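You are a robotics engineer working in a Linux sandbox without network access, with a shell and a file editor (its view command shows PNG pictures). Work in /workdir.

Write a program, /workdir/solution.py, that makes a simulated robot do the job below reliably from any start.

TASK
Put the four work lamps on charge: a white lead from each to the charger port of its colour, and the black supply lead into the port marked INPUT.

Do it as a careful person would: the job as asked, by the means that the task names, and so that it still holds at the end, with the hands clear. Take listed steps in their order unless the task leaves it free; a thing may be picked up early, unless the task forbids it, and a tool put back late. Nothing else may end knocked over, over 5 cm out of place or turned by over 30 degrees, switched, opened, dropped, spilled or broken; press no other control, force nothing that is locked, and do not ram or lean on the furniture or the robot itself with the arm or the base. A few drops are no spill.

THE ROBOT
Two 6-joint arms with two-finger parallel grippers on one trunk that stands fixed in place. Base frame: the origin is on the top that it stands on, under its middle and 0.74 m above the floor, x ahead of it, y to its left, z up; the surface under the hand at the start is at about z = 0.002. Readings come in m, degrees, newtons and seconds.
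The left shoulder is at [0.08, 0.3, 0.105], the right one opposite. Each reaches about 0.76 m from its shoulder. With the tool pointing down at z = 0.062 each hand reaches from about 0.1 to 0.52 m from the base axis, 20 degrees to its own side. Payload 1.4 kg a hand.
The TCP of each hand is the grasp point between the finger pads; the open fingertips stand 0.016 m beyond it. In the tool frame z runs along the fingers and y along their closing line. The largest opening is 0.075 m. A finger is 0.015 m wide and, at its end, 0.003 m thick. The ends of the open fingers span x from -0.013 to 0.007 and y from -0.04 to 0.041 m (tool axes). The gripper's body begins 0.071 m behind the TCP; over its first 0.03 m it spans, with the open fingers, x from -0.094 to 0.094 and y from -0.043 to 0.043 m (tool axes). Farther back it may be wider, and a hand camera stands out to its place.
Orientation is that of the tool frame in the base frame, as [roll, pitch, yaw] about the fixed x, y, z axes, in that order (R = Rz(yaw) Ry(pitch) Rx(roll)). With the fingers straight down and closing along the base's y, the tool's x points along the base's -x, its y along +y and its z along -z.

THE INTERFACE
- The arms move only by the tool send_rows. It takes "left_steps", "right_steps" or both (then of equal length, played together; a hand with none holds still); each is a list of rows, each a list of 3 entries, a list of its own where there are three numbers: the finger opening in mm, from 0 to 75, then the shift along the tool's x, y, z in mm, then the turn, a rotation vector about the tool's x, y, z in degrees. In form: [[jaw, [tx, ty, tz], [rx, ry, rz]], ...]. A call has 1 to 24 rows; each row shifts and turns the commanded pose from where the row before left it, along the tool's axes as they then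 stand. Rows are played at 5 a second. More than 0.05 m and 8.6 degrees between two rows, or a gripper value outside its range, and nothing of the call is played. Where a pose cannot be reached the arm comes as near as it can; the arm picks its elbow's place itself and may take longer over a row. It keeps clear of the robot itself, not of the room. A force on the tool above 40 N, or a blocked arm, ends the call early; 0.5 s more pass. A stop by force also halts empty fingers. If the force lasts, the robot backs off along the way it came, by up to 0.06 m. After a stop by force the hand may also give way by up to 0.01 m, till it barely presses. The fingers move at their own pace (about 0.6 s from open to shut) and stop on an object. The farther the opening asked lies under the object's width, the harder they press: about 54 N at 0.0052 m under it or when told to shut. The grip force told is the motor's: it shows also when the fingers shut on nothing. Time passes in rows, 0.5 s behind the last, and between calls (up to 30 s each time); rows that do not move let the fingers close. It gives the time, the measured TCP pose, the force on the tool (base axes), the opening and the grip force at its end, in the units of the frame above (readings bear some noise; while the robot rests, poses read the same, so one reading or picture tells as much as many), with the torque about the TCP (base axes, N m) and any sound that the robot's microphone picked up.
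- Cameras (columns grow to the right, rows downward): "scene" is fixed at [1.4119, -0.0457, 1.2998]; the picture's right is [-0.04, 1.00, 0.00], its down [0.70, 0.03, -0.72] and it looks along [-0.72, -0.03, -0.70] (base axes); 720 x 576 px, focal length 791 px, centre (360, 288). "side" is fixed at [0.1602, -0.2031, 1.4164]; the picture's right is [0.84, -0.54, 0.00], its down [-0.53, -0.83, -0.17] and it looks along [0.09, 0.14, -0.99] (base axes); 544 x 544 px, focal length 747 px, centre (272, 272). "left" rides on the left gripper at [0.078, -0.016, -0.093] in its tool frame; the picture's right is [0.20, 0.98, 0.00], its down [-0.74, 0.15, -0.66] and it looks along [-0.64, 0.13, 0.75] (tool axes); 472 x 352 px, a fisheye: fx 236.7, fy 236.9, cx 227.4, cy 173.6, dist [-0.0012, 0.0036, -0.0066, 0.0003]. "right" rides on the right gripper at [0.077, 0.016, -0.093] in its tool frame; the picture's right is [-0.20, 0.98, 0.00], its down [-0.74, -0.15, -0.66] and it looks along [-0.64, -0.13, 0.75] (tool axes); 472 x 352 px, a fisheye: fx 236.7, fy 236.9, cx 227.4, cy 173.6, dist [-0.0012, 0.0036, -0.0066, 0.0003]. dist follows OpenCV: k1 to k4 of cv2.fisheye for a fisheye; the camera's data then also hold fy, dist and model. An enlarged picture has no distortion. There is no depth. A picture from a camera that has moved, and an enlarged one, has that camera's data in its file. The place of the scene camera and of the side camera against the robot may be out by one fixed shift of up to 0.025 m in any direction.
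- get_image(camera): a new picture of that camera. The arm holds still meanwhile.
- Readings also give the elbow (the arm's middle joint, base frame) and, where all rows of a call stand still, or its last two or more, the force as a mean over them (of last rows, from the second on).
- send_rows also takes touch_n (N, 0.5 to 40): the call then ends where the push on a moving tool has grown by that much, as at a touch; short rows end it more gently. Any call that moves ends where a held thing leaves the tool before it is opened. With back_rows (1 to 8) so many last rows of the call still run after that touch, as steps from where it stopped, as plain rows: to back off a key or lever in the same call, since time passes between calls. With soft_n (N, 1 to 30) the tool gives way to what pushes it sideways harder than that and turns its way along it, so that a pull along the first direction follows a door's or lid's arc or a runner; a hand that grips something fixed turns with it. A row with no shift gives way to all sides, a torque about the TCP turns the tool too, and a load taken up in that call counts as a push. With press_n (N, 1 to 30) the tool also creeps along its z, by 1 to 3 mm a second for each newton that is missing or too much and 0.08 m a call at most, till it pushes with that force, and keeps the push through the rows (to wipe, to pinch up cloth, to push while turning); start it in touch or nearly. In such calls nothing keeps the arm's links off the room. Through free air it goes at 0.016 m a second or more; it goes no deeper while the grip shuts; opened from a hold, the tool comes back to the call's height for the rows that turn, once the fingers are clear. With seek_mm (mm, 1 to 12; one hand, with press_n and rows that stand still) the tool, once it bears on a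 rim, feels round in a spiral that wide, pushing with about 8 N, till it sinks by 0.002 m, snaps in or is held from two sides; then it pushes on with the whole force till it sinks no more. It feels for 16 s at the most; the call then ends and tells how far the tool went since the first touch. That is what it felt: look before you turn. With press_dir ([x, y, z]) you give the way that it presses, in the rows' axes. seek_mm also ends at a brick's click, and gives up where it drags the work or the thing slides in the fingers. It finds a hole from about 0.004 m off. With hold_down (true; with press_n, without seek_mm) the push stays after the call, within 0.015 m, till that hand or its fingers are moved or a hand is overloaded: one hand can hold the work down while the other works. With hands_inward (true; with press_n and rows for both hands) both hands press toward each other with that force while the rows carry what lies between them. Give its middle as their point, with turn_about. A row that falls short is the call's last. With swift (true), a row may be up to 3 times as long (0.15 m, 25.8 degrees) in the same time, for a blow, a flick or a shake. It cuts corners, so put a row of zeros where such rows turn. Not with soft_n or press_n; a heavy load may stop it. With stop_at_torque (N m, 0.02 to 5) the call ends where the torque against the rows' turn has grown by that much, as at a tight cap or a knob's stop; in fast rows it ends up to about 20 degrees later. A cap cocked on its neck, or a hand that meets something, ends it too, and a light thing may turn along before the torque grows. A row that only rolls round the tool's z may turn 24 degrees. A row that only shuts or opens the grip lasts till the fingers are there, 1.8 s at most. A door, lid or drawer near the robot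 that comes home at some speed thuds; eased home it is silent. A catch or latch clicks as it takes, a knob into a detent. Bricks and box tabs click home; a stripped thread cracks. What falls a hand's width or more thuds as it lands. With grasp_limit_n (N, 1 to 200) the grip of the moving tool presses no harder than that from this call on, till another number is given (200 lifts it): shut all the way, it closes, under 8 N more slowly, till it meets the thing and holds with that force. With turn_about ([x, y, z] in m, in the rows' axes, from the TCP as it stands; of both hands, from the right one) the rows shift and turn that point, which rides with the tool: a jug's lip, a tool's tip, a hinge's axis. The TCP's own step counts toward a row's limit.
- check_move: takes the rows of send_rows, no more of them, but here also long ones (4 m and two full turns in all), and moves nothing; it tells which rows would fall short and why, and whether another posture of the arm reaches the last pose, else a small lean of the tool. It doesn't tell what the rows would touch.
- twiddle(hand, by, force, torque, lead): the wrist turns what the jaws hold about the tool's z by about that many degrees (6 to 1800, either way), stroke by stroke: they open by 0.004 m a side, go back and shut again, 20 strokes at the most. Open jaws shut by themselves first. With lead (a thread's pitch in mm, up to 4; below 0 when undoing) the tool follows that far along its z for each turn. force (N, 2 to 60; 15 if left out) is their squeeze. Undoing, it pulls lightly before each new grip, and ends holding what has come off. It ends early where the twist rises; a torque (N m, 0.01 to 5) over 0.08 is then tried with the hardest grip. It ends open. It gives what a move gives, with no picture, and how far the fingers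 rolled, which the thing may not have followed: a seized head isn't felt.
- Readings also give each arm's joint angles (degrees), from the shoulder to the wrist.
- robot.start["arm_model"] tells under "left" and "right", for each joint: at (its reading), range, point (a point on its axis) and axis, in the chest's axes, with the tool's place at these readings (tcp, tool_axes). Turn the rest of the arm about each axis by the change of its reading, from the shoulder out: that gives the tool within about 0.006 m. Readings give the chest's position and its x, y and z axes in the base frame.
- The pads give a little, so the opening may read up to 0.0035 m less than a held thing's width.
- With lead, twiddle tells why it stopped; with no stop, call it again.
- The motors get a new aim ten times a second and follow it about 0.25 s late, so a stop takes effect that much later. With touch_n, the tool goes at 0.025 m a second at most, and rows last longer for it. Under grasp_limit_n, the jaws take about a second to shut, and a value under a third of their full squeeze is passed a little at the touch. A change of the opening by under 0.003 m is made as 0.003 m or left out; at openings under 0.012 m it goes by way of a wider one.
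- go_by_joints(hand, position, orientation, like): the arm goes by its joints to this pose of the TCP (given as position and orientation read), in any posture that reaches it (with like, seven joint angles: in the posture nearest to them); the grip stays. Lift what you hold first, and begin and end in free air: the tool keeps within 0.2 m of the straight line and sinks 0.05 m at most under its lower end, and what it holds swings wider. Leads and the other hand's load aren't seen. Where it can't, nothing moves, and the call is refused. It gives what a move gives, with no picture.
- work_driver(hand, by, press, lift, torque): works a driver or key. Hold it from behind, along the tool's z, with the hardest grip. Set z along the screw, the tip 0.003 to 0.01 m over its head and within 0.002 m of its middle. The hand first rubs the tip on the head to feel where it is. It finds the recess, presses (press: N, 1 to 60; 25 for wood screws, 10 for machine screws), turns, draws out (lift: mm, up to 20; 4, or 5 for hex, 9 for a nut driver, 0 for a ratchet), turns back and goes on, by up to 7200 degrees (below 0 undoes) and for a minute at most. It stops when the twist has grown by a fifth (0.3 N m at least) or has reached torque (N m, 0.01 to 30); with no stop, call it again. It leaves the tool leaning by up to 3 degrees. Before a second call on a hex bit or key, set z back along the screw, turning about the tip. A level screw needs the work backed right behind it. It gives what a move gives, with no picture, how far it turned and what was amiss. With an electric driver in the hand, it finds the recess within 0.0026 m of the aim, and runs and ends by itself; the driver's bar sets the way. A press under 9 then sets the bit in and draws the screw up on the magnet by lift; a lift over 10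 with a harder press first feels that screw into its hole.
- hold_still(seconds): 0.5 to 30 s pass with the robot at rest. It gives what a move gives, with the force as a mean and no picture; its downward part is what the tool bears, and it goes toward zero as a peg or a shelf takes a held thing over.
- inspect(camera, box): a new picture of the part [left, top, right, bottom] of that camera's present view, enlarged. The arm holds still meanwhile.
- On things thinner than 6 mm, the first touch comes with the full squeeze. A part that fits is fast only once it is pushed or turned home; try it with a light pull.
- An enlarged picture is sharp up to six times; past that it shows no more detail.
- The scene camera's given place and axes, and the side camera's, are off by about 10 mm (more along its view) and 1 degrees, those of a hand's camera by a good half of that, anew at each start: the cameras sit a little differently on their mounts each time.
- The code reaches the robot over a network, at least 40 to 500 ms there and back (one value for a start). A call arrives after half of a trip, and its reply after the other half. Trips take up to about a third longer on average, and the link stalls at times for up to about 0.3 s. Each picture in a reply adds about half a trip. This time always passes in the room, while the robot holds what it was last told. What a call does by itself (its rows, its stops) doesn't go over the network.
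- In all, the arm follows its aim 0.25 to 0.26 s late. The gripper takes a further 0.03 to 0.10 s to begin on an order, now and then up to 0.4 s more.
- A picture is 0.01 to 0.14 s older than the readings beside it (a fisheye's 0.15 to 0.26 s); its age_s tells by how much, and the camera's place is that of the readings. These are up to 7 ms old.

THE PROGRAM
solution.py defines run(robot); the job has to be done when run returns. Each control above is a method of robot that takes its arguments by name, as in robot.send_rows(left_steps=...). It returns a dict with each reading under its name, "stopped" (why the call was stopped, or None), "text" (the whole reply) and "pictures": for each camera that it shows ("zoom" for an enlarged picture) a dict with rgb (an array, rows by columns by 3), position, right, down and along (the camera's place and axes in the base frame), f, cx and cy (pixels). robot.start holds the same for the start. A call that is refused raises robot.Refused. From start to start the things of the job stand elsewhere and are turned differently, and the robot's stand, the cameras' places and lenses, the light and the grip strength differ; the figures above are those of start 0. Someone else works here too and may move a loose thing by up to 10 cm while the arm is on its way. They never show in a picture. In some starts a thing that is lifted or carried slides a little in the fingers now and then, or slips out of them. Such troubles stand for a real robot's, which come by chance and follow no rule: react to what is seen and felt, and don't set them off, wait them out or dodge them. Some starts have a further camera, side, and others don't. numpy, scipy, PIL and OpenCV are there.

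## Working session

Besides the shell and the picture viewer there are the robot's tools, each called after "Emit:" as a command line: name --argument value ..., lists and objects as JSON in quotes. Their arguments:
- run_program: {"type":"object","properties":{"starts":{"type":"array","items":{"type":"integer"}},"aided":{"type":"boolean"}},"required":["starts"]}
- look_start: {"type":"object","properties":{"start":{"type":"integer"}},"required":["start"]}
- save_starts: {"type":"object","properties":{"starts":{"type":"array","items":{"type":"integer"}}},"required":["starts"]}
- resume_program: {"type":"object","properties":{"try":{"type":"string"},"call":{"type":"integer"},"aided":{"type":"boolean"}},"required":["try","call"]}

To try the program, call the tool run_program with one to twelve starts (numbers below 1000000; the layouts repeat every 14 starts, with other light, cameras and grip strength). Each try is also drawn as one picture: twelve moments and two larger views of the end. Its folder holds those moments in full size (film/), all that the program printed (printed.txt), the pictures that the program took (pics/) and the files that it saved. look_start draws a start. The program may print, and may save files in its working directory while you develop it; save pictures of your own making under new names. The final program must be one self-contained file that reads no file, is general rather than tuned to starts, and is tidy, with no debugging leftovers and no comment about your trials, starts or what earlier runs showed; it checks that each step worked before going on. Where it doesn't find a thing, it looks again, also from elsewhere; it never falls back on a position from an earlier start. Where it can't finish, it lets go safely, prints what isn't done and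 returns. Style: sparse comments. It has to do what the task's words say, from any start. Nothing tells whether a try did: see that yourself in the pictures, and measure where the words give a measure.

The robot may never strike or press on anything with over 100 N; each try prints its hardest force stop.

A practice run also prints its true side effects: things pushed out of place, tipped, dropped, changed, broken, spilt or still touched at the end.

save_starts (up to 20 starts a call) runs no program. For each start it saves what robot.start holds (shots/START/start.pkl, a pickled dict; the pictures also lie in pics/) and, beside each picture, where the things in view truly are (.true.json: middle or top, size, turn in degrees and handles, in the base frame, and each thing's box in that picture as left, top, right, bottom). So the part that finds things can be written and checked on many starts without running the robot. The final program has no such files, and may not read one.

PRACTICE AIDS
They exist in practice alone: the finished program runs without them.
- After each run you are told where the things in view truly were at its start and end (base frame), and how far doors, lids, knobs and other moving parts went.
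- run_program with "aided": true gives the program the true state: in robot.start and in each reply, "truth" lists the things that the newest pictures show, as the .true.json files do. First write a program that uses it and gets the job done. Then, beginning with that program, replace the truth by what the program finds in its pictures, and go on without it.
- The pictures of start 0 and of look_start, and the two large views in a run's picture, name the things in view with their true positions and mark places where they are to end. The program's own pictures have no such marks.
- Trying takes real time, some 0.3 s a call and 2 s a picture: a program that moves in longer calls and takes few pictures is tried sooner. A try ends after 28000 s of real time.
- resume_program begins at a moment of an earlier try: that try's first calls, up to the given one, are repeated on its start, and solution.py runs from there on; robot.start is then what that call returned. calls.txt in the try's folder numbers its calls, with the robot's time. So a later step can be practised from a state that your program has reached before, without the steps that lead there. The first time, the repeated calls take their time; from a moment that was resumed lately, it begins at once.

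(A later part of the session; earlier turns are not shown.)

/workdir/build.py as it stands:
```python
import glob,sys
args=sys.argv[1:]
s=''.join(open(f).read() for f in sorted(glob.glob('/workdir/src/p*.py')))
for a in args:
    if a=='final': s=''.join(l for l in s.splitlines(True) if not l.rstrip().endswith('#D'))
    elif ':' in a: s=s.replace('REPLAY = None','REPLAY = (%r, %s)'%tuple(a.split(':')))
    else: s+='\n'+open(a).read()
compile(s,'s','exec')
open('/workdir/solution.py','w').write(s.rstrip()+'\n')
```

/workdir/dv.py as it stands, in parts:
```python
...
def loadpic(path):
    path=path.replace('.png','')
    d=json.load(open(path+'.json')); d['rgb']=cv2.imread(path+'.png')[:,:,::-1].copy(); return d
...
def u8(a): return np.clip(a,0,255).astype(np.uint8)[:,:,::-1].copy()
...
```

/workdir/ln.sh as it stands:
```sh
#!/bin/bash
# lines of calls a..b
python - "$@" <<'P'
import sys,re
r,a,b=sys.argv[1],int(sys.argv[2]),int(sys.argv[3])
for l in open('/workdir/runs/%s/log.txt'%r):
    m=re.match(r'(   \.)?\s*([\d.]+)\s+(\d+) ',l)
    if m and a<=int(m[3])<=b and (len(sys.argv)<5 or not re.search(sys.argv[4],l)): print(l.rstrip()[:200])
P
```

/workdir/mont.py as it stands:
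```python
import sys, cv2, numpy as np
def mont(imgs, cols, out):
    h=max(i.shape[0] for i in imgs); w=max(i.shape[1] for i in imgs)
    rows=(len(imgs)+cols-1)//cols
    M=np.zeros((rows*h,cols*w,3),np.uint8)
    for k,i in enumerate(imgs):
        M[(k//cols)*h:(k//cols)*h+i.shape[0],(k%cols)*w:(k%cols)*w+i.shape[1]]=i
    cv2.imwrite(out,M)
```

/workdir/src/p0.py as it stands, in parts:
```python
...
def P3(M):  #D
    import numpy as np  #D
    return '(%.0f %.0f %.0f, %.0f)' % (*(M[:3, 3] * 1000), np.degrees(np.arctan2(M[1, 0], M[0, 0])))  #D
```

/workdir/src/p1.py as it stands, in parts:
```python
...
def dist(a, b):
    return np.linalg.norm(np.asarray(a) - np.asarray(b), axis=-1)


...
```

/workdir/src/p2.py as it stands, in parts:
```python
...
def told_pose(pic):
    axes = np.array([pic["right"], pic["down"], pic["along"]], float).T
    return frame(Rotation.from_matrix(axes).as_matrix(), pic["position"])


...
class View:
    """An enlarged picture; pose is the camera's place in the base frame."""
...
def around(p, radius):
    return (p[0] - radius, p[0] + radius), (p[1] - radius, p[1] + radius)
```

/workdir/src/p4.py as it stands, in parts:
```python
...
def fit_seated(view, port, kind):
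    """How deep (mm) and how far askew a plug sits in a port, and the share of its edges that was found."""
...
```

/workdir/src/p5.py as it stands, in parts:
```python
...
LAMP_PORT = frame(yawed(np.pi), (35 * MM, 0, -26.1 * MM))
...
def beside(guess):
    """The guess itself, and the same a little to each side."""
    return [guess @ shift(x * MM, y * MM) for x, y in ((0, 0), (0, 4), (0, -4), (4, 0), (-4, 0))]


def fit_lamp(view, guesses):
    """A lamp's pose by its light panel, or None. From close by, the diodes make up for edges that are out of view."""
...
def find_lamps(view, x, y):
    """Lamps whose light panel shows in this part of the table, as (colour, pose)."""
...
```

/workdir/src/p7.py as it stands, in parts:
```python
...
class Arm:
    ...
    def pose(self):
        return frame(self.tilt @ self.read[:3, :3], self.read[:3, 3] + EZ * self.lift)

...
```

```bash
cd /workdir; ./ln.sh 034_start131 570 612 " short |pic |trim" | cut -c1-170; ./ln.sh 034_start127 640 665 "pic |trim|move" | cut -c1-170
```

```text
 721.7 570 hold flat [-0.11  0.01  0.09 -1.12  0.01 -0.09] 1 14.9
   . 723.7 571 move left [322.2 147.7  82. ] err [ 1.3  -0.7  -0.13] [ 0.02  0.34 -0.42  0.08  0.   -0.08] [-0.   -0.36 -1.88  2.23 -0.   -0.  ]
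   . 726.5 572 move left [267.1  -44.43  82.  ] err [-0.8  -1.37  2.77] [ 0.14 -0.1  -0.47  0.3  -0.18  0.02] [ 27.11  18.61 -27.97   8.24  -0.73  28.53]
   . 730.0 574 move left [272.18 -45.21  39.39] err [-0.98  0.51 -0.85] [ 0.02  0.18 -0.03  0.27 -0.07  0.34] [-0.38  1.88  6.99 -8.4   0.74 -0.62]
 730.0 575 hold flat [-0.09 -0.02  0.02 -1.1   0.02 -0.05] 0.944 14.9
   . 730.0 576 tip [ -0.45  -0.58   0.34 -23.18  -0.98  -1.01] F [ 1.1 -2.6  0.5] site [ 209.15 -109.36   54.39] [-0.17 -0.24 -0.34]
   . 732.7 577 move left [261.89 -45.69  39.76] err [ 0.91  0.19 -6.13] [-0.15  1.21 -0.47  0.13 -0.08 -0.03] [ 1.17 -1.94  2.81 -1.59  0.16  0.84]
   . 732.7 578 tip [ -0.73  -0.5    0.19 -15.59  -0.61  -6.39] F [ 4.1 -5.9 -0.3] site [ 208.31 -109.62   55.02] [-0.25 -0.16 -0.39]
   . 738.0 579 move left [253.09 -45.95  40.22] err [-0.09  1.25 -4.98] [-0.05  0.58  0.27 -0.24  0.07 -0.17] [ 1.1  -2.44  2.38 -0.85 -0.06  0.93]
   . 738.0 580 tip [-0.35 -0.22 -0.16 -6.   -1.41 -4.77] F [ 1.1 -0.6 -1.3] site [ 208.24 -109.72   54.75] [-0.06 -0.09 -0.34]
   . 740.1 581 move left [248.94 -45.95  40.1 ] err [-0.44  0.35 -2.86] [ 0.04  0.46 -0.03  0.06  0.06  0.17] [ 0.53 -0.95  0.37  0.15 -0.04  0.69]
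   . 740.1 582 tip [-0.42 -0.25  0.09 -0.54  0.26 -2.68] F [-0.9  0.8 -1. ] site [ 209.27 -109.12   54.65] [-0.04 -0.11 -0.29]
   . 742.2 583 move left [249.91 -45.3   40.03] err [ 0.19  0.3  -1.59] [-0.07  0.05  0.3  -0.3  -0.03  0.12] [-0.19 -0.46  0.05 -0.07 -0.03 -0.27]
   . 742.2 584 tip [-0.08 -0.04  0.34 -2.89 -0.72 -1.74] F [-0.8 -0.2 -1.1] site [ 208.38 -109.54   54.89] [-0.11 -0.1  -0.44]
   . 744.2 585 move left [249.19 -45.84  40.19] err [-0.39  0.34 -1.66] [ 0.04  0.1   0.23 -0.15  0.08  0.18] [ 0.18 -0.07 -0.31  0.28 -0.02 -0.16]
   . 744.2 586 tip [-0.08 -0.01  0.14 -1.73 -0.19 -1.54] F [ 0.1  0.8 -2. ] site [ 208.26 -109.46   54.67] [ 0.   -0.07 -0.44]
   . 746.1 587 move left [249.06 -45.73  40.08] err [ 1.34 -1.47  2.46] [-0.04  0.05 -0.68  0.34  0.03  0.21] [-0.02 -0.03 -0.32  0.27 -0.04 -0.16]
   . 746.1 588 tip [ 0.22  0.16  0.13 -2.9   1.59  2.5 ] F [ 0.9 -1.8  0.5] site [ 208.86 -109.51   54.54] [-0.   -0.11 -0.33]
   . 748.1 589 move left [249.55 -45.7   39.96] err [ 0.55 -1.1   1.77] [ 0.02 -0.07 -0.33  0.13  0.01  0.16] [-0.01 -0.02  0.67 -0.37 -0.01 -0.15]
 748.1 589 lined up [-2.9   1.59  2.5 ]
   . 749.9 590 move left [240.55 -45.65  39.95] err [ 4.65  0.95 -1.81] [-0.31 -0.15  0.46 -0.94  0.74 -0.36] [ 1.   -1.15  2.3  -0.9  -0.04  0.86]
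   . 749.9 591 tip [ 0.09  0.98  0.18  0.39 -1.43 -2.42] F [ 1.4 -1.7 -0.4] site [ 206.82 -109.89   54.75] [-0.02 -0.09 -0.56]
   . 752.1 594 tip [ 0.06  1.01  0.19  0.37 -1.42 -2.31] F [ 1.4  5.2 -2.9] site [ 205.21 -108.68   54.89] [ 0.26  0.34 -0.67]
 752.1 594 push 5 [0. 0. 0.] [ 0.37 -1.42 -2.31] [ 1.4  5.2 -2.9]
   . 753.9 597 tip [ 0.37  0.29  0.1   2.53 -0.14  0.21] F [ 6.2  3.  -2.6] site [ 204.32 -108.08   55.06] [ 0.37  0.52 -0.8 ]
 753.9 597 push 8 [0. 0. 0.] [ 2.53 -0.14  0.21] [ 6.2  3.  -2.6]
   . 755.9 600 tip [ 0.35  0.24  0.11  2.57 -0.17  0.21] F [ 5.4  3.3 -2.6] site [ 204.22 -108.1    55.07] [ 0.35  0.47 -0.81]
 755.9 600 push 8 [0. 0. 0.] [ 2.57 -0.17  0.21] [ 5.4  3.3 -2.6]
   . 757.7 603 tip [ 0.31  0.25  0.09  2.96 -0.07  0.24] F [ 9.   0.2 -1.5] site [ 203.46 -107.75   54.93] [ 0.42  0.57 -0.89]
 757.7 603 push 11 [0. 0. 0.] [ 2.96 -0.07  0.24] [ 9.   0.2 -1.5]
   . 759.7 606 tip [ 0.33  0.2   0.06  3.1  -0.01  0.21] F [12.7 -0.6 -0.7] site [ 202.44 -107.58   55.13] [ 0.54  0.72 -0.97]
 759.7 606 push 14 [0. 0. 0.] [ 3.1  -0.01  0.21] [12.7 -0.6 -0.7]
   . 761.5 609 tip [ 0.24  0.18 -0.05  4.35  0.01  0.24] F [15.2  0.1 -1.3] site [ 201.73 -107.23   54.97] [ 0.66  0.89 -0.96]
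 761.5 609 push 17 [0. 0. 0.] [4.35 0.01 0.24] [15.2  0.1 -1.3]
   . 766.8 612 move left [241.7  -45.5   65.23] err [ 0.3  0.  -1.4] [-0.    0.01  0.29 -0.35  0.08  0.  ] [-0.   -0.73 -4.55  5.29  0.   -0.  ]
   . 822.9 641 tip [ 0.33 -0.23  0.44  5.02  0.19  0.36] F [12.8 -0.8 -0.6] site [179.36 190.12  55.05] [-0.62  1.32 -1.84]
 822.9 641 push 11 [0. 0. 0.] [5.02 0.19 0.36] [12.8 -0.8 -0.6]
   . 824.8 644 tip [ 0.36 -0.34  0.41  5.55  0.21  0.36] F [13.2 -0.3 -1.9] site [178.54 189.74  55.17] [-0.79  1.53 -1.91]
 824.8 644 push 14 [0. 0. 0.] [5.55 0.21 0.36] [13.2 -0.3 -1.9]
   . 827.2 647 tip [-17.62  -0.47  -0.3    9.38   0.43   0.5 ] F [13.3  3.8 -2.5] site [176.96 188.16  54.18] [-1.26  2.42 -1.95]
 827.2 647 push 17 [-0.33  0.    0.  ] [9.38 0.43 0.5 ] [13.3  3.8 -2.5]
   . 829.6 650 tip [-1.62 -0.33  0.17  9.41  0.19  0.48] F [18.5 -3.   0. ] site [175.89 189.67  54.87] [-0.96  2.14 -1.98]
 829.6 650 push 17 [0. 0. 0.] [9.41 0.19 0.48] [18.5 -3.   0. ]
   . 831.5 653 tip [-1.23  0.04  0.19  9.45  0.21  0.45] F [20.2 -4.4 -1.8] site [174.85 189.23  54.88] [-1.07  2.31 -2.08]
 831.5 653 push 20 [0. 0. 0.] [9.45 0.21 0.45] [20.2 -4.4 -1.8]
 832.8 654 STOPPED left None ["r as the arm canrow 1 (row 1: the arm would meet the robot's body; short by 0.02 m and 5.0 degrees)"] [19.3 -3.1 -1.4] 0.0086
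 842.1 661 visit blue (184 190 54, -1)
 844.4 664 seated blue lamp 9.57 0.141 1
 844.4 664 SERVE blue port
```

```bash
cd /workdir; cp -r src old/src_c10b; python build.py final; wc -l solution.py; awk 'length>120' solution.py; grep -nE "#D|log\(|keep\(|Tape|pickle|open\(|traceback|start [0-9]|trial|earlier run" solution.py; grep -nE "#" solution.py; python -m pyflakes solution.py 2>/dev/null; python - <<'E'
import ast,re,collections
s=open('/workdir/solution.py').read(); t=ast.parse(s)
names=collections.Counter(re.findall(r'\w+',s))
for n in ast.walk(t):
    if isinstance(n,(ast.FunctionDef,ast.ClassDef)) and names[n.name]<2: print('unused',n.name)
    if isinstance(n,ast.Name) and isinstance(n.ctx,ast.Store) and names[n.id]<2: print('unused',n.id)
    if isinstance(n,ast.Attribute) and isinstance(n.ctx,ast.Store) and names[n.attr]<2: print('unused attr',n.attr)
    if isinstance(n,ast.alias) and names[(n.asname or n.name).split('.')[0]]<2: print('unused import',n.name)
for f in ast.walk(t):
    if isinstance(f,ast.FunctionDef):
        st={n.id for n in ast.walk(f) if isinstance(n,ast.Name) and isinstance(n.ctx,ast.Store)}
        ld={n.id for n in ast.walk(f) if isinstance(n,ast.Name) and isinstance(n.ctx,ast.Load)}
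        if st-ld-{'_'}: print(f.name,st-ld-{'_'})
E
head -20 solution.py; cat src/p6.py; tail -15 solution.py
```

```text
1887 solution.py
272:        self.tone = np.log(self.rgb.mean(2) + 12)
344:    shades = [cv2.GaussianBlur(np.log(view.rgb.mean(2) + 10), (0, 0), 2.5) for view, _ in shots]
484:    colour = np.log(view.sample(uv) + 12)
723:    for _, guess in top.sweep([np.log(top.rgb.min(2) + 25)], np.radians(np.arange(-48, 49, 4)), score, 0.04)[:6]:
784:    tone, seen = np.log(top.rgb.min(2) + 12), ndimage.binary_erosion(top.seen, iterations=4)[::2, ::2]
826:    red, green, blue = np.moveaxis(np.log(cv2.blur(top.rgb, (3, 3)) + 5), -1, 0)
20:# ---------------------------------------------------------------- geometry
115:# ---------------------------------------------------------------- pictures
311:# ---------------------------------------------------------------- fingers
366:# ---------------------------------------------------------------- plugs
367:# A plug's frame lies in the middle of its shoulder, x out of the tip, z up.
569:    # The top of a flat plug can pass for a round one, but not the other way round.
623:# ---------------------------------------------------------------- lamps and charger
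624:# Their frames lie on top, x toward the side with the ports.
772:# ---------------------------------------------------------------- cords, rails and free table
849:# ---------------------------------------------------------------- arms
1102:# ---------------------------------------------------------------- knowing the table
1356:# ---------------------------------------------------------------- the job
1361:# Where a plug lies in the tool frame when the fingers stand behind it, upright or leaning.
1371:    # ---- lamps: each has to stand against a rail, within a lead's length of its port
1470:    # ---- taking plugs
1583:    # ---- plugging in
1807:    # ---- the whole
"""Plugs the four work lamps and the supply lead into the charger."""
import contextlib
import functools
import itertools
import math
import re

import cv2
import numpy as np
from scipy import ndimage, optimize, sparse
from scipy.sparse import csgraph
from scipy.spatial.transform import Rotation

MM = 1e-3
TABLE_Z, TOP_Z = 2 * MM, 54 * MM
DOWN = np.diag([-1.0, 1.0, -1.0])
EX, EY, EZ = np.eye(3)


# ---------------------------------------------------------------- geometry
# ---------------------------------------------------------------- cords, rails and free table

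STEPS = np.array(sorted(((a, b) for a in range(-2, 3) for b in range(-2, 3) if math.gcd(a, b) == 1),
                        key=lambda step: np.arctan2(step[1], step[0])))


def cord_gaps(view, plugs):
    """For each round and flat plug: how many mm of white cord are missing on the best smooth way between them."""
    tails = np.array([apply(plug.pose, (-38 * MM, 0, 0))[:2] for plug in plugs])
    loops = np.array([apply(plug.pose, (-0.14, 0, 0))[:2] for plug in plugs])
    low, high = np.minimum(loops - 0.09, tails - 0.03).min(0), np.maximum(loops + 0.09, tails + 0.03).max(0)
    top = Map(view, (low[0], high[0]), (low[1], high[1]), TABLE_Z + 2 * MM, MM)
    tone, seen = np.log(top.rgb.min(2) + 12), ndimage.binary_erosion(top.seen, iterations=4)[::2, ::2]
    nodes = np.arange(len(STEPS) * seen.size).reshape(len(STEPS), *seen.shape)
    i, j = np.indices(seen.shape)
    starts, ends, costs = [], [], []
    for k, step in enumerate(STEPS):
        along = unit(step)
        across = along[::-1] * [-1, 1]

        def stripe(side):
            spots = [(2 * np.stack([j, i], -1) + (side * across + d * along)[::-1]) for d in (-3, -1, 1, 3)]
            return np.mean([view.sample(spot, tone) for spot in spots], 0)

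        middle = np.maximum(stripe(-0.5), stripe(0.5))
        white = sum(np.clip((middle - stripe(side)) / 0.3, 0, 1) for side in (-5, 5)) / 2
        missing = np.where(seen, 1.02 - white ** 2, 0.4) * 2 * np.linalg.norm(step)
        ok = (i >= 2) & (j >= 2) & (i < seen.shape[0] - 2) & (j < seen.shape[1] - 2)
        for turn in (-1, 0, 1):
            starts.append(nodes[(k + turn) % len(STEPS)][ok])
            ends.append(nodes[k, i[ok] + step[0], j[ok] + step[1]])
            costs.append(missing[ok] + 0.7 * abs(turn))
    graph = sparse.csr_matrix((np.concatenate(costs), (np.concatenate(starts), np.concatenate(ends))),
                              shape=(nodes.size, nodes.size))

    def gate(plug, tail, sign):
        a, b = np.round((tail - low) / (2 * MM)).astype(int)
        return nodes[unit(STEPS) @ (sign * plug.pose[:2, 0]) > 0.85, a - 1:a + 2, b - 1:b + 2].ravel()

    gaps = {}
    for start, tail in zip(plugs, tails):
        if start.kind == "round":
            reached = csgraph.dijkstra(graph, indices=gate(start, tail, -1), min_only=True, limit=150)
            gaps.update({(start, end): reached[gate(end, far, 1)].min()
                         for end, far in zip(plugs, tails) if end.kind == "flat"})
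    return gaps


RAIL_Z = 35 * MM


def find_rail(view, x, y):
    """A wooden rail that runs along y: the x of its front and the y of its two ends as far as it shows, or None."""
    top = Map(view, x, y, RAIL_Z, MM)
    red, green, blue = np.moveaxis(np.log(cv2.blur(top.rgb, (3, 3)) + 5), -1, 0)
    wood = top.seen & (red - blue > 0.28) & (red - blue < 1.1) & (red - green > 0.08) & (green - blue > 0.1)
    wood = cv2.morphologyEx(wood.astype(np.uint8), cv2.MORPH_CLOSE, np.ones((3, 13), np.uint8))
    parts, count = ndimage.label(ndimage.binary_opening(wood, np.ones((8, 40))))
    bars = []
    for part in range(1, count + 1):
        points = top.points[parts == part]
        length = np.ptp(points[:, 1])
        width = len(points) * MM ** 2 / length
        if length > 0.1 and 0.011 < width < 0.03:
            bars.append((length, points[:, 0].mean() + width / 2, points[:, 1].min(), points[:, 1].max()))
    return max(bars)[1:] if bars else None


def clutter(view, places):
    """For each place, the share of a plug's room there that is not bare table."""
    low, high = places.min(0) - 0.04, places.max(0) + 0.04
    top = Map(view, (low[0], high[0]), (low[1], high[1]), TABLE_Z + 2 * MM, 1.5 * MM)
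    taken = (np.abs(top.tone - ndimage.median_filter(top.tone, 23)) > 0.16) | (top.vivid > 0.35)
    share = cv2.blur(np.where(top.seen, taken, 0.3).astype(np.float32), (25, 39))
    return share[tuple(((places - low) / top.cell).astype(int).T)]


        for _ in range(3):
            self.fill()
            filled = sorted((port for port in self.ports if port.home), key=lambda port: -port.pose[1, 3])
            if all([self.attempt(self.confirm, port) for port in filled]):
                return
        self.fill()


def run(robot):
    job = Job(robot)
    job.attempt(job.work)
    job.attempt(job.busy.travel, job.busy.park)
    undone = [port.name for port in job.ports if not port.home]
    if undone or not job.ports:
        print(f"Not plugged in: {', '.join(undone) or 'anything'} (last trouble: {job.trouble})")
```

Emit:
run_program --starts '[135,136,137,138,139,140,141,142,143,144,145,146]'

```text
start 135: the program ran to its end; ended at 944 s after 774 calls; force stops 0; side effects: none; picture: runs/035_start135/film.png
truly, at the start (base frame, m): white lead middle [0.425, -0.318, 0.004]; white flat plug middle [0.316, -0.332, 0.007], turned 112.0 degrees; white round plug middle [0.336, -0.382, 0.007], turned 112.0 degrees; white lead middle [0.351, -0.189, 0.004]; white flat plug middle [0.245, -0.164, 0.007], turned 91.0 degrees; white round plug middle [0.245, -0.218, 0.007], turned 91.0 degrees; white lead middle [0.423, 0.091, 0.004]; white flat plug middle [0.314, 0.077, 0.007], turned 83.0 degrees; white round plug middle [0.321, 0.131, 0.007], turned 83.0 degrees; white lead middle [0.296, 0.186, 0.004]; white flat plug middle [0.187, 0.179, 0.007], turned 79.0 degrees; white round plug middle [0.197, 0.232, 0.007], turned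 79.0 degrees; black supply lead middle [0.36, -0.025, 0.004]; black round plug middle [0.334, -0.106, 0.007], turned 87.0 degrees; lantern deck middle [0.382, 0.468, 0.028], turned 82.0 degrees; yellow work lamp middle [0.201, -0.281, 0.028], turned 93.0 degrees
truly, at the end (base frame, m): white lead middle [0.33, -0.285, 0.014]; white flat plug middle [0.234, -0.179, 0.028], turned 90.0 degrees; white round plug middle [0.233, -0.388, 0.028], turned 90.0 degrees; white lead middle [0.331, -0.184, 0.013]; white flat plug middle [0.234, -0.083, 0.028], turned 90.0 degrees; white round plug middle [0.233, -0.282, 0.028], turned 91.0 degrees; white lead middle [0.325, -0.029, 0.015]; white flat plug middle [0.234, -0.147, 0.028], turned 90.0 degrees; white round plug middle [0.233, 0.089, 0.028], turned 90.0 degrees; white lead middle [0.322, 0.075, 0.014]; white flat plug middle [0.234, -0.051, 0.028], turned 90.0 degrees; white round plug middle [0.233, 0.2, 0.028], turned 89.0 degrees; black supply lead middle [0.321, -0.044, 0.008]; black round plug middle [0.233, -0.115, 0.028], turned 90.0 degrees; lantern deck middle [0.382, 0.468, 0.028], turned 82.0 degrees; yellow work lamp middle [0.185, -0.282, 0.028], turned 90.0 degrees

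start 136: the program ran to its end; ended at 1006 s after 841 calls; force stops 0; side effects: none; picture: runs/035_start136/film.png
truly, at the start (base frame, m): white lead middle [0.426, -0.427, 0.004]; white flat plug middle [0.353, -0.346, 0.007], turned 56.0 degrees; white round plug middle [0.323, -0.39, 0.007], turned 56.0 degrees; white lead middle [0.426, -0.218, 0.004]; white flat plug middle [0.321, -0.247, 0.007], turned 120.0 degrees; white round plug middle [0.347, -0.294, 0.007], turned 120.0 degrees; white lead middle [0.501, 0.108, 0.0]; white flat plug middle [0.418, 0.038, 0.007], turned 116.0 degrees; white round plug middle [0.395, 0.086, 0.007], turned 116.0 degrees; white lead middle [0.421, 0.134, 0.006]; white flat plug middle [0.315, 0.093, 0.007], turned 82.0 degrees; white round plug middle [0.322, 0.147, 0.007], turned 82.0 degrees; black supply lead middle [0.348, -0.047, 0.004]; black round plug middle [0.308, -0.154, 0.007], turned 82.0 degrees; lantern deck middle [0.382, 0.468, 0.028], turned 82.0 degrees; yellow work lamp middle [0.212, -0.267, 0.028], turned 88.0 degrees
truly, at the end (base frame, m): white lead middle [0.331, -0.283, 0.014]; white flat plug middle [0.234, -0.179, 0.028], turned 90.0 degrees; white round plug middle [0.233, -0.383, 0.027], turned 90.0 degrees; white lead middle [0.333, -0.176, 0.013]; white flat plug middle [0.234, -0.083, 0.028], turned 90.0 degrees; white round plug middle [0.233, -0.267, 0.028], turned 90.0 degrees; white lead middle [0.325, -0.031, 0.015]; white flat plug middle [0.234, -0.147, 0.028], turned 90.0 degrees; white round plug middle [0.233, 0.087, 0.028], turned 89.0 degrees; white lead middle [0.322, 0.078, 0.015]; white flat plug middle [0.234, -0.051, 0.028], turned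 90.0 degrees; white round plug middle [0.233, 0.196, 0.028], turned 90.0 degrees; black supply lead middle [0.322, -0.037, 0.008]; black round plug middle [0.233, -0.115, 0.028], turned 91.0 degrees; lantern deck middle [0.382, 0.468, 0.028], turned 82.0 degrees; led board middle [0.211, 0.382, 0.043], turned 90.0 degrees

start 137: the program ran to its end; ended at 1217 s after 769 calls; force stops 0; side effects: none; picture: runs/035_start137/film.png
truly, at the start (base frame, m): white lead middle [0.433, -0.331, 0.004]; white flat plug middle [0.324, -0.346, 0.007], turned 112.0 degrees; white round plug middle [0.344, -0.396, 0.007], turned 112.0 degrees; white lead middle [0.409, -0.21, 0.004]; white flat plug middle [0.303, -0.182, 0.007], turned 89.0 degrees; white round plug middle [0.302, -0.236, 0.007], turned 89.0 degrees; white lead middle [0.485, 0.078, 0.003]; white flat plug middle [0.379, 0.05, 0.007], turned 91.0 degrees; white round plug middle [0.378, 0.104, 0.007], turned 91.0 degrees; white lead middle [0.393, 0.275, 0.004]; white flat plug middle [0.316, 0.197, 0.007], turned 121.0 degrees; white round plug middle [0.288, 0.243, 0.007], turned 121.0 degrees; black supply lead middle [0.34, -0.041, 0.004]; black round plug middle [0.281, -0.133, 0.007], turned 83.0 degrees; lantern deck middle [0.382, 0.468, 0.028], turned 82.0 degrees; led board middle [0.211, 0.382, 0.043], turned 90.0 degrees
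truly, at the end (base frame, m): white lead middle [0.332, -0.276, 0.014]; white flat plug middle [0.234, -0.179, 0.028], turned 91.0 degrees; white round plug middle [0.233, -0.373, 0.028], turned 91.0 degrees; white lead middle [0.334, -0.171, 0.013]; white flat plug middle [0.234, -0.083, 0.028], turned 90.0 degrees; white round plug middle [0.233, -0.254, 0.028], turned 91.0 degrees; white lead middle [0.323, -0.023, 0.016]; white flat plug middle [0.234, -0.147, 0.028], turned 90.0 degrees; white round plug middle [0.233, 0.1, 0.028], turned 90.0 degrees; white lead middle [0.322, 0.074, 0.015]; white flat plug middle [0.234, -0.051, 0.029], turned 90.0 degrees; white round plug middle [0.233, 0.197, 0.028], turned 90.0 degrees; black supply lead middle [0.322, -0.037, 0.007]; black round plug middle [0.233, -0.115, 0.028], turned 91.0 degrees; lantern deck middle [0.382, 0.468, 0.028], turned 82.0 degrees; led board middle [0.211, 0.382, 0.043], turned 90.0 degrees

start 138: the program ran to its end; ended at 1080 s after 761 calls; force stops 0; side effects: none; picture: runs/035_start138/film.png
truly, at the start (base frame, m): white lead middle [0.467, -0.361, 0.004]; white flat plug middle [0.359, -0.351, 0.007], turned 99.0 degrees; white round plug middle [0.367, -0.404, 0.007], turned 99.0 degrees; white lead middle [0.451, -0.24, 0.004]; white flat plug middle [0.348, -0.204, 0.007], turned 85.0 degrees; white round plug middle [0.343, -0.258, 0.007], turned 85.0 degrees; white lead middle [0.46, 0.005, 0.004]; white flat plug middle [0.352, -0.008, 0.007], turned 83.0 degrees; white round plug middle [0.358, 0.046, 0.007], turned 83.0 degrees; white lead middle [0.46, 0.17, 0.004]; white flat plug middle [0.351, 0.158, 0.007], turned 82.0 degrees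; white round plug middle [0.359, 0.212, 0.007], turned 82.0 degrees; black supply lead middle [0.34, -0.03, 0.005]; black round plug middle [0.274, -0.091, 0.007], turned 94.0 degrees; lantern deck middle [0.382, 0.468, 0.028], turned 82.0 degrees; yellow work lamp middle [0.188, -0.252, 0.028], turned 96.0 degrees
truly, at the end (base frame, m): white lead middle [0.331, -0.283, 0.014]; white flat plug middle [0.234, -0.179, 0.028], turned 90.0 degrees; white round plug middle [0.233, -0.384, 0.028], turned 90.0 degrees; white lead middle [0.335, -0.168, 0.013]; white flat plug middle [0.234, -0.083, 0.028], turned 89.0 degrees; white round plug middle [0.233, -0.252, 0.028], turned 91.0 degrees; white lead middle [0.324, -0.026, 0.014]; white flat plug middle [0.234, -0.147, 0.028], turned 91.0 degrees; white round plug middle [0.233, 0.095, 0.028], turned 89.0 degrees; white lead middle [0.319, 0.079, 0.014]; white flat plug middle [0.234, -0.051, 0.028], turned 90.0 degrees; white round plug middle [0.233, 0.209, 0.028], turned 90.0 degrees; black supply lead middle [0.321, -0.055, 0.009]; black round plug middle [0.233, -0.115, 0.028], turned 91.0 degrees; lantern deck middle [0.382, 0.468, 0.028], turned 82.0 degrees; yellow work lamp middle [0.185, -0.252, 0.028], turned 90.0 degrees

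start 139: the program ran to its end; ended at 910 s after 721 calls; force stops 0; side effects: none; picture: runs/035_start139/film.png
truly, at the start (base frame, m): white lead middle [0.43, -0.339, 0.004]; white flat plug middle [0.324, -0.363, 0.007], turned 117.0 degrees; white round plug middle [0.348, -0.411, 0.007], turned 117.0 degrees; white lead middle [0.426, -0.222, 0.004]; white flat plug middle [0.325, -0.182, 0.007], turned 83.0 degrees; white round plug middle [0.318, -0.236, 0.007], turned 83.0 degrees; white lead middle [0.489, -0.002, 0.003]; white flat plug middle [0.387, 0.036, 0.007], turned 55.0 degrees; white round plug middle [0.418, 0.081, 0.007], turned 55.0 degrees; white lead middle [0.437, 0.243, 0.004]; white flat plug middle [0.349, 0.178, 0.007], turned 112.0 degrees; white round plug middle [0.329, 0.229, 0.007], turned 112.0 degrees; black supply lead middle [0.344, -0.029, 0.004]; black round plug middle [0.287, -0.099, 0.007], turned 85.0 degrees; lantern deck middle [0.382, 0.468, 0.028], turned 82.0 degrees; yellow work lamp middle [0.215, -0.265, 0.028], turned 88.0 degrees
truly, at the end (base frame, m): white lead middle [0.331, -0.28, 0.014]; white flat plug middle [0.234, -0.179, 0.027], turned 90.0 degrees; white round plug middle [0.233, -0.379, 0.028], turned 91.0 degrees; white lead middle [0.333, -0.176, 0.013]; white flat plug middle [0.234, -0.083, 0.028], turned 90.0 degrees; white round plug middle [0.233, -0.265, 0.028], turned 90.0 degrees; white lead middle [0.321, -0.021, 0.016]; white flat plug middle [0.234, -0.147, 0.028], turned 90.0 degrees; white round plug middle [0.233, 0.106, 0.028], turned 90.0 degrees; white lead middle [0.322, 0.076, 0.014]; white flat plug middle [0.234, -0.051, 0.028],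 turned 90.0 degrees; white round plug middle [0.233, 0.202, 0.028], turned 89.0 degrees; black supply lead middle [0.322, -0.042, 0.008]; black round plug middle [0.233, -0.115, 0.028], turned 90.0 degrees; lantern deck middle [0.382, 0.468, 0.028], turned 82.0 degrees; led board middle [0.211, 0.382, 0.043], turned 90.0 degrees

start 140: the program ran to its end; ended at 1094 s after 837 calls; force stops 0; side effects: none; picture: runs/035_start140/film.png
truly, at the start (base frame, m): white lead middle [0.456, -0.433, 0.003]; white flat plug middle [0.363, -0.376, 0.007], turned 73.0 degrees; white round plug middle [0.347, -0.427, 0.007], turned 73.0 degrees; white lead middle [0.434, -0.193, 0.004]; white flat plug middle [0.33, -0.228, 0.007], turned 123.0 degrees; white round plug middle [0.359, -0.274, 0.007], turned 123.0 degrees; white lead middle [0.42, 0.056, 0.004]; white flat plug middle [0.313, 0.078, 0.007], turned 64.0 degrees; white round plug middle [0.336, 0.127, 0.007], turned 64.0 degrees; white lead middle [0.491, 0.221, 0.002]; white flat plug middle [0.387, 0.188, 0.007], turned 93.0 degrees; white round plug middle [0.384, 0.242, 0.007], turned 93.0 degrees; black supply lead middle [0.353, -0.018, 0.004]; black round plug middle [0.308, -0.081, 0.007], turned 92.0 degrees; lantern deck middle [0.382, 0.468, 0.028], turned 82.0 degrees; yellow work lamp middle [0.205, -0.259, 0.028], turned 95.0 degrees
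truly, at the end (base frame, m): white lead middle [0.331, -0.281, 0.014]; white flat plug middle [0.234, -0.179, 0.028], turned 90.0 degrees; white round plug middle [0.233, -0.38, 0.028], turned 90.0 degrees; white lead middle [0.334, -0.173, 0.013]; white flat plug middle [0.234, -0.083, 0.028], turned 90.0 degrees; white round plug middle [0.233, -0.259, 0.028], turned 90.0 degrees; white lead middle [0.325, -0.028, 0.016]; white flat plug middle [0.234, -0.147, 0.028], turned 90.0 degrees; white round plug middle [0.233, 0.092, 0.028], turned 90.0 degrees; white lead middle [0.321, 0.076, 0.014]; white flat plug middle [0.234, -0.051, 0.028], turned 90.0 degrees; white round plug middle [0.233, 0.201, 0.028], turned 90.0 degrees; black supply lead middle [0.321, -0.048, 0.008]; black round plug middle [0.233, -0.115, 0.028], turned 90.0 degrees; lantern deck middle [0.382, 0.468, 0.028], turned 82.0 degrees; yellow work lamp middle [0.185, -0.259, 0.028], turned 90.0 degrees

start 141: the program ran to its end; ended at 989 s after 735 calls; force stops 0; side effects: none; picture: runs/035_start141/film.png
truly, at the start (base frame, m): white lead middle [0.456, -0.355, 0.004]; white flat plug middle [0.348, -0.374, 0.007], turned 115.0 degrees; white round plug middle [0.37, -0.423, 0.007], turned 115.0 degrees; white lead middle [0.411, -0.257, 0.004]; white flat plug middle [0.303, -0.268, 0.007], turned 110.0 degrees; white round plug middle [0.321, -0.319, 0.007], turned 110.0 degrees; white lead middle [0.502, 0.06, 0.001]; white flat plug middle [0.395, 0.037, 0.007], turned 88.0 degrees; white round plug middle [0.397, 0.091, 0.007], turned 88.0 degrees; white lead middle [0.395, 0.246, 0.004]; white flat plug middle [0.3, 0.193, 0.007], turned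 105.0 degrees; white round plug middle [0.286, 0.245, 0.007], turned 105.0 degrees; black supply lead middle [0.353, -0.036, 0.004]; black round plug middle [0.321, -0.144, 0.007], turned 91.0 degrees; lantern deck middle [0.382, 0.468, 0.028], turned 82.0 degrees; yellow work lamp middle [0.208, -0.271, 0.028], turned 95.0 degrees
truly, at the end (base frame, m): white lead middle [0.33, -0.285, 0.014]; white flat plug middle [0.234, -0.179, 0.028], turned 90.0 degrees; white round plug middle [0.233, -0.388, 0.028], turned 90.0 degrees; white lead middle [0.333, -0.178, 0.014]; white flat plug middle [0.234, -0.083, 0.028], turned 90.0 degrees; white round plug middle [0.233, -0.271, 0.028], turned 90.0 degrees; white lead middle [0.324, -0.027, 0.014]; white flat plug middle [0.234, -0.147, 0.028], turned 90.0 degrees; white round plug middle [0.233, 0.091, 0.028], turned 89.0 degrees; white lead middle [0.323, 0.072, 0.014]; white flat plug middle [0.234, -0.051, 0.028], turned 90.0 degrees; white round plug middle [0.233, 0.194, 0.028], turned 90.0 degrees; black supply lead middle [0.322, -0.035, 0.007]; black round plug middle [0.233, -0.115, 0.028], turned 91.0 degrees; lantern deck middle [0.382, 0.468, 0.028], turned 82.0 degrees; led board middle [0.211, 0.382, 0.043], turned 90.0 degrees

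start 142: the program ran to its end; ended at 796 s after 744 calls; force stops 0; side effects: none; picture: runs/035_start142/film.png
truly, at the start (base frame, m): white lead middle [0.391, -0.332, 0.004]; white flat plug middle [0.283, -0.324, 0.007], turned 100.0 degrees; white round plug middle [0.292, -0.377, 0.007], turned 100.0 degrees; white lead middle [0.434, -0.149, 0.004]; white flat plug middle [0.326, -0.164, 0.007], turned 112.0 degrees; white round plug middle [0.346, -0.214, 0.007], turned 112.0 degrees; white lead middle [0.455, 0.071, 0.004]; white flat plug middle [0.351, 0.04, 0.007], turned 92.0 degrees; white round plug middle [0.348, 0.094, 0.007], turned 92.0 degrees; white lead middle [0.382, 0.21, 0.004]; white flat plug middle [0.273, 0.203, 0.007], turned 79.0 degrees; white round plug middle [0.283, 0.256, 0.007], turned 79.0 degrees; black supply lead middle [0.348, -0.025, 0.004]; black round plug middle [0.295, -0.095, 0.007], turned 96.0 degrees; lantern deck middle [0.382, 0.468, 0.028], turned 82.0 degrees; yellow work lamp middle [0.207, -0.249, 0.028], turned 87.0 degrees
truly, at the end (base frame, m): white lead middle [0.332, -0.279, 0.014]; white flat plug middle [0.234, -0.179, 0.028], turned 90.0 degrees; white round plug middle [0.233, -0.376, 0.028], turned 90.0 degrees; white lead middle [0.335, -0.169, 0.013]; white flat plug middle [0.234, -0.083, 0.028], turned 90.0 degrees; white round plug middle [0.233, -0.249, 0.028], turned 91.0 degrees; white lead middle [0.323, -0.022, 0.015]; white flat plug middle [0.234, -0.147, 0.028], turned 91.0 degrees; white round plug middle [0.233, 0.101, 0.028], turned 90.0 degrees; white lead middle [0.321, 0.078, 0.014]; white flat plug middle [0.234, -0.051, 0.028], turned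 90.0 degrees; white round plug middle [0.235, 0.206, 0.027], turned 90.0 degrees; black supply lead middle [0.321, -0.045, 0.008]; black round plug middle [0.233, -0.115, 0.027], turned 90.0 degrees; lantern deck middle [0.382, 0.468, 0.028], turned 82.0 degrees; led board middle [0.211, 0.382, 0.043], turned 90.0 degrees

start 143: the program ran to its end; ended at 836 s after 762 calls; force stops 0; side effects: none; picture: runs/035_start143/film.png
truly, at the start (base frame, m): white lead middle [0.425, -0.378, 0.004]; white flat plug middle [0.316, -0.371, 0.007], turned 101.0 degrees; white round plug middle [0.326, -0.424, 0.007], turned 101.0 degrees; white lead middle [0.408, -0.273, 0.004]; white flat plug middle [0.3, -0.26, 0.007], turned 97.0 degrees; white round plug middle [0.306, -0.313, 0.007], turned 97.0 degrees; white lead middle [0.43, 0.058, 0.004]; white flat plug middle [0.321, 0.054, 0.007], turned 78.0 degrees; white round plug middle [0.332, 0.107, 0.007], turned 78.0 degrees; white lead middle [0.41, 0.198, 0.004]; white flat plug middle [0.3, 0.196, 0.007], turned 77.0 degrees; white round plug middle [0.313, 0.248, 0.007], turned 77.0 degrees; black supply lead middle [0.358, -0.017, 0.004]; black round plug middle [0.326, -0.086, 0.007], turned 91.0 degrees; lantern deck middle [0.382, 0.468, 0.028], turned 82.0 degrees; led board middle [0.211, 0.382, 0.043], turned 90.0 degrees
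truly, at the end (base frame, m): white lead middle [0.332, -0.276, 0.014]; white flat plug middle [0.234, -0.179, 0.028], turned 90.0 degrees; white round plug middle [0.233, -0.375, 0.028], turned 91.0 degrees; white lead middle [0.333, -0.175, 0.013]; white flat plug middle [0.234, -0.083, 0.027], turned 90.0 degrees; white round plug middle [0.233, -0.27, 0.028], turned 91.0 degrees; white lead middle [0.322, -0.021, 0.014]; white flat plug middle [0.234, -0.147, 0.028], turned 91.0 degrees; white round plug middle [0.233, 0.104, 0.028], turned 90.0 degrees; white lead middle [0.317, 0.084, 0.013]; white flat plug middle [0.234, -0.051, 0.028], turned 90.0 degrees; white round plug middle [0.233, 0.218, 0.027], turned 90.0 degrees; black supply lead middle [0.321, -0.046, 0.007]; black round plug middle [0.233, -0.115, 0.028], turned 90.0 degrees; lantern deck middle [0.382, 0.468, 0.028], turned 82.0 degrees; led board middle [0.211, 0.382, 0.043], turned 90.0 degrees

start 144: the program ran to its end; ended at 1235 s after 761 calls; force stops 0; side effects: none; picture: runs/035_start144/film.png
truly, at the start (base frame, m): white lead middle [0.417, -0.486, 0.004]; white flat plug middle [0.33, -0.431, 0.007], turned 66.0 degrees; white round plug middle [0.304, -0.475, 0.007], turned 73.0 degrees; white lead middle [0.405, -0.38, 0.004]; white flat plug middle [0.326, -0.307, 0.007], turned 59.0 degrees; white round plug middle [0.299, -0.353, 0.007], turned 62.0 degrees; white lead middle [0.419, 0.008, 0.004]; white flat plug middle [0.315, -0.024, 0.007], turned 93.0 degrees; white round plug middle [0.312, 0.03, 0.007], turned 93.0 degrees; white lead middle [0.331, 0.128, 0.004]; white flat plug middle [0.241, 0.066, 0.007], turned 110.0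 degrees; white round plug middle [0.222, 0.117, 0.007], turned 110.0 degrees; black supply lead middle [0.348, -0.124, 0.004]; black round plug middle [0.297, -0.184, 0.007], turned 86.0 degrees; lantern deck middle [0.382, 0.368, 0.028], turned 82.0 degrees; led board middle [0.211, 0.282, 0.043], turned 90.0 degrees
truly, at the end (base frame, m): white lead middle [0.331, -0.38, 0.014]; white flat plug middle [0.234, -0.279, 0.028], turned 90.0 degrees; white round plug middle [0.233, -0.48, 0.028], turned 90.0 degrees; white lead middle [0.333, -0.279, 0.013]; white flat plug middle [0.234, -0.183, 0.028], turned 90.0 degrees; white round plug middle [0.233, -0.371, 0.028], turned 91.0 degrees; white lead middle [0.326, -0.13, 0.015]; white flat plug middle [0.234, -0.247, 0.028], turned 90.0 degrees; white round plug middle [0.234, -0.013, 0.028], turned 89.0 degrees; white lead middle [0.319, -0.017, 0.014]; white flat plug middle [0.234, -0.151, 0.028], turned 90.0 degrees; white round plug middle [0.233, 0.108, 0.028], turned 90.0 degrees; black supply lead middle [0.321, -0.145, 0.008]; black round plug middle [0.233, -0.215, 0.028], turned 91.0 degrees; lantern deck middle [0.382, 0.368, 0.028], turned 82.0 degrees; led board middle [0.211, 0.282, 0.043], turned 90.0 degrees

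start 145: the program ran to its end; ended at 818 s after 725 calls; force stops 0; side effects: none; picture: runs/035_start145/film.png
truly, at the start (base frame, m): white lead middle [0.467, -0.339, 0.004]; white flat plug middle [0.357, -0.343, 0.007], turned 107.0 degrees; white round plug middle [0.373, -0.395, 0.007], turned 107.0 degrees; white lead middle [0.491, -0.224, 0.002]; white flat plug middle [0.399, -0.165, 0.007], turned 72.0 degrees; white round plug middle [0.382, -0.216, 0.007], turned 72.0 degrees; white lead middle [0.402, 0.011, 0.004]; white flat plug middle [0.297, -0.021, 0.007], turned 93.0 degrees; white round plug middle [0.294, 0.033, 0.007], turned 93.0 degrees; white lead middle [0.425, 0.171, 0.004]; white flat plug middle [0.318, 0.146, 0.007], turned 89.0 degrees; white round plug middle [0.319, 0.2, 0.007], turned 89.0 degrees; black supply lead middle [0.347, -0.023, 0.005]; black round plug middle [0.294, -0.085, 0.007], turned 85.0 degrees; lantern deck middle [0.382, 0.468, 0.028], turned 82.0 degrees; yellow work lamp middle [0.207, -0.263, 0.028], turned 84.0 degrees
truly, at the end (base frame, m): white lead middle [0.33, -0.283, 0.015]; white flat plug middle [0.234, -0.179, 0.028], turned 90.0 degrees; white round plug middle [0.233, -0.385, 0.028], turned 91.0 degrees; white lead middle [0.334, -0.174, 0.013]; white flat plug middle [0.234, -0.083, 0.028], turned 89.0 degrees; white round plug middle [0.233, -0.262, 0.028], turned 91.0 degrees; white lead middle [0.324, -0.024, 0.014]; white flat plug middle [0.234, -0.146, 0.029], turned 93.0 degrees; white round plug middle [0.233, 0.097, 0.028], turned 89.0 degrees; white lead middle [0.321, 0.076, 0.014]; white flat plug middle [0.234, -0.051, 0.028], turned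 90.0 degrees; white round plug middle [0.233, 0.203, 0.028], turned 89.0 degrees; black supply lead middle [0.322, -0.049, 0.008]; black round plug middle [0.233, -0.115, 0.028], turned 91.0 degrees; lantern deck middle [0.382, 0.468, 0.028], turned 82.0 degrees; yellow work lamp middle [0.185, -0.263, 0.028], turned 90.0 degrees

start 146: the program ran to its end; ended at 997 s after 738 calls; force stops 0; side effects: none; picture: runs/035_start146/film.png
truly, at the start (base frame, m): white lead middle [0.465, -0.351, 0.004]; white flat plug middle [0.356, -0.327, 0.007], turned 97.0 degrees; white round plug middle [0.362, -0.381, 0.007], turned 95.0 degrees; white lead middle [0.449, -0.243, 0.004]; white flat plug middle [0.362, -0.182, 0.007], turned 69.0 degrees; white round plug middle [0.338, -0.23, 0.007], turned 74.0 degrees; white lead middle [0.395, 0.051, 0.004]; white flat plug middle [0.289, 0.076, 0.007], turned 62.0 degrees; white round plug middle [0.313, 0.124, 0.007], turned 62.0 degrees; white lead middle [0.48, 0.187, 0.003]; white flat plug middle [0.372, 0.201, 0.007], turned 68.0 degrees; white round plug middle [0.392, 0.251, 0.007], turned 68.0 degrees; black supply lead middle [0.352, -0.035, 0.004]; black round plug middle [0.314, -0.138, 0.007], turned 98.0 degrees; lantern deck middle [0.382, 0.468, 0.028], turned 82.0 degrees; yellow work lamp middle [0.216, -0.259, 0.028], turned 92.0 degrees
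truly, at the end (base frame, m): white lead middle [0.331, -0.28, 0.014]; white flat plug middle [0.234, -0.179, 0.028], turned 90.0 degrees; white round plug middle [0.233, -0.378, 0.028], turned 90.0 degrees; white lead middle [0.334, -0.174, 0.013]; white flat plug middle [0.234, -0.083, 0.028], turned 90.0 degrees; white round plug middle [0.233, -0.26, 0.028], turned 90.0 degrees; white lead middle [0.323, -0.025, 0.016]; white flat plug middle [0.234, -0.147, 0.028], turned 90.0 degrees; white round plug middle [0.233, 0.097, 0.028], turned 90.0 degrees; white lead middle [0.319, 0.08, 0.014]; white flat plug middle [0.234, -0.051, 0.028], turned 90.0 degrees; white round plug middle [0.233, 0.209, 0.028], turned 91.0 degrees; black supply lead middle [0.321, -0.039, 0.008]; black round plug middle [0.233, -0.115, 0.028], turned 90.0 degrees; lantern deck middle [0.382, 0.468, 0.028], turned 82.0 degrees; led board middle [0.211, 0.382, 0.043], turned 90.0 degrees
```

```bash
cd /workdir; cp solution.py old/solution_final_035.py; cat runs/035_start1*/printed.txt | sort | uniq -c | head; ls runs/035_start142 runs/035_start142/pics | head -20; ls runs/035_start142/pics | wc -l; tail -n 60 runs/035_start142/calls.txt | cut -c1-200; cat runs/035_start142/pics/$(ls runs/035_start142/pics | grep json | tail -1)
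```

```text
runs/035_start142:
calls.txt
film
film.png
pics
printed.txt
solution.py

runs/035_start142/pics:
000_left.json
000_left.png
000_right.json
000_right.png
000_scene.json
000_scene.png
000_side.json
000_side.png
003_zoom.json
003_zoom.png
006_zoom.json
566
685 742.1 s inspect
686 742.3 s inspect
687 742.5 s check_move
688 743.7 s send_rows
689 743.8 s inspect
690 744.0 s check_move
691 745.1 s send_rows
692 745.2 s inspect
693 745.4 s check_move
694 746.6 s send_rows
695 746.7 s inspect
696 746.9 s check_move
697 748.1 s send_rows
698 748.2 s inspect
699 749.7 s send_rows
700 750.9 s send_rows
701 752.9 s send_rows
702 754.3 s send_rows
703 755.1 s go_by_joints
704 756.5 s send_rows
705 756.6 s inspect
706 756.8 s inspect
707 759.8 s send_rows
708 762.5 s send_rows
709 762.5 s inspect
710 764.2 s send_rows
711 764.3 s inspect
712 764.6 s inspect
713 766.9 s send_rows
714 767.0 s inspect
715 768.6 s send_rows
716 768.7 s inspect
717 768.9 s inspect
718 772.0 s send_rows
719 775.2 s send_rows
720 775.3 s inspect
721 775.5 s inspect
722 777.4 s send_rows
723 777.5 s inspect
724 777.8 s inspect
725 779.7 s send_rows
726 779.8 s inspect
727 780.1 s inspect
728 782.1 s send_rows
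729 782.2 s inspect
730 782.4 s inspect
731 784.3 s send_rows
732 784.4 s inspect
733 784.6 s inspect
734 786.8 s send_rows
735 786.9 s inspect
736 788.6 s send_rows
737 788.7 s inspect
738 788.9 s inspect
739 791.5 s send_rows
740 791.7 s inspect
741 793.4 s send_rows
742 793.5 s inspect
743 793.7 s inspect
744 796.5 s send_rows
{"position": [0.1913, -0.3612, 0.1781], "right": [0.2077, 0.9782, 0.0013], "down": [0.7508, -0.1602, 0.6408], "along": [0.627, -0.132, -0.7678], "f": 828.3, "cx": 266.3, "cy": 636.6, "age_s": 0.249}
```

```bash
cd /workdir; cat > t79.py <<'E'
from dv import *
run=sys.argv[1]; ims=[]
for a in map(int,sys.argv[2].split(',')):
    pa,pb=(loadpic(f'runs/{run}/pics/{n:03d}_zoom') for n in (a,a+1))
    va,vb=View(pa,told_pose(pa)),View(pb,told_pose(pb))
    c=va.pose[:3,3]
    found=sorted(find_lamps(va,*around(c,0.1)),key=lambda f:dist(f[1][:2,3],c[:2]))
    colour,T=found[0]; T=fit_lamp(va,beside(T))
    d,sk,sh=fit_seated(vb,T@LAMP_PORT,'round'); print(a,colour,P3(T),'depth %.2f skew %.1f share %.2f'%(d,np.degrees(sk),sh))
    ims.append(u8(vb.rgb))
mont(ims,4,'/workdir/v/a.png')
E
python t79.py 035_start142 711,716,737,742
```

```text
Traceback (most recent call last):
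  File "/workdir/t79.py", line 4, in <module>
    pa,pb=(loadpic(f'runs/{run}/pics/{n:03d}_zoom') for n in (a,a+1))
    ^^^^^
  File "/workdir/t79.py", line 4, in <genexpr>
    pa,pb=(loadpic(f'runs/{run}/pics/{n:03d}_zoom') for n in (a,a+1))
           ~~~~~~~^^^^^^^^^^^^^^^^^^^^^^^^^^^^^^^^^
  File "/workdir/dv.py", line 8, in loadpic
    d=json.load(open(path+'.json')); d['rgb']=cv2.imread(path+'.png')[:,:,::-1].copy(); return d
                ~~~~^^^^^^^^^^^^^^
FileNotFoundError: [Errno 2] No such file or directory: 'runs/035_start142/pics/711_zoom.json'
```

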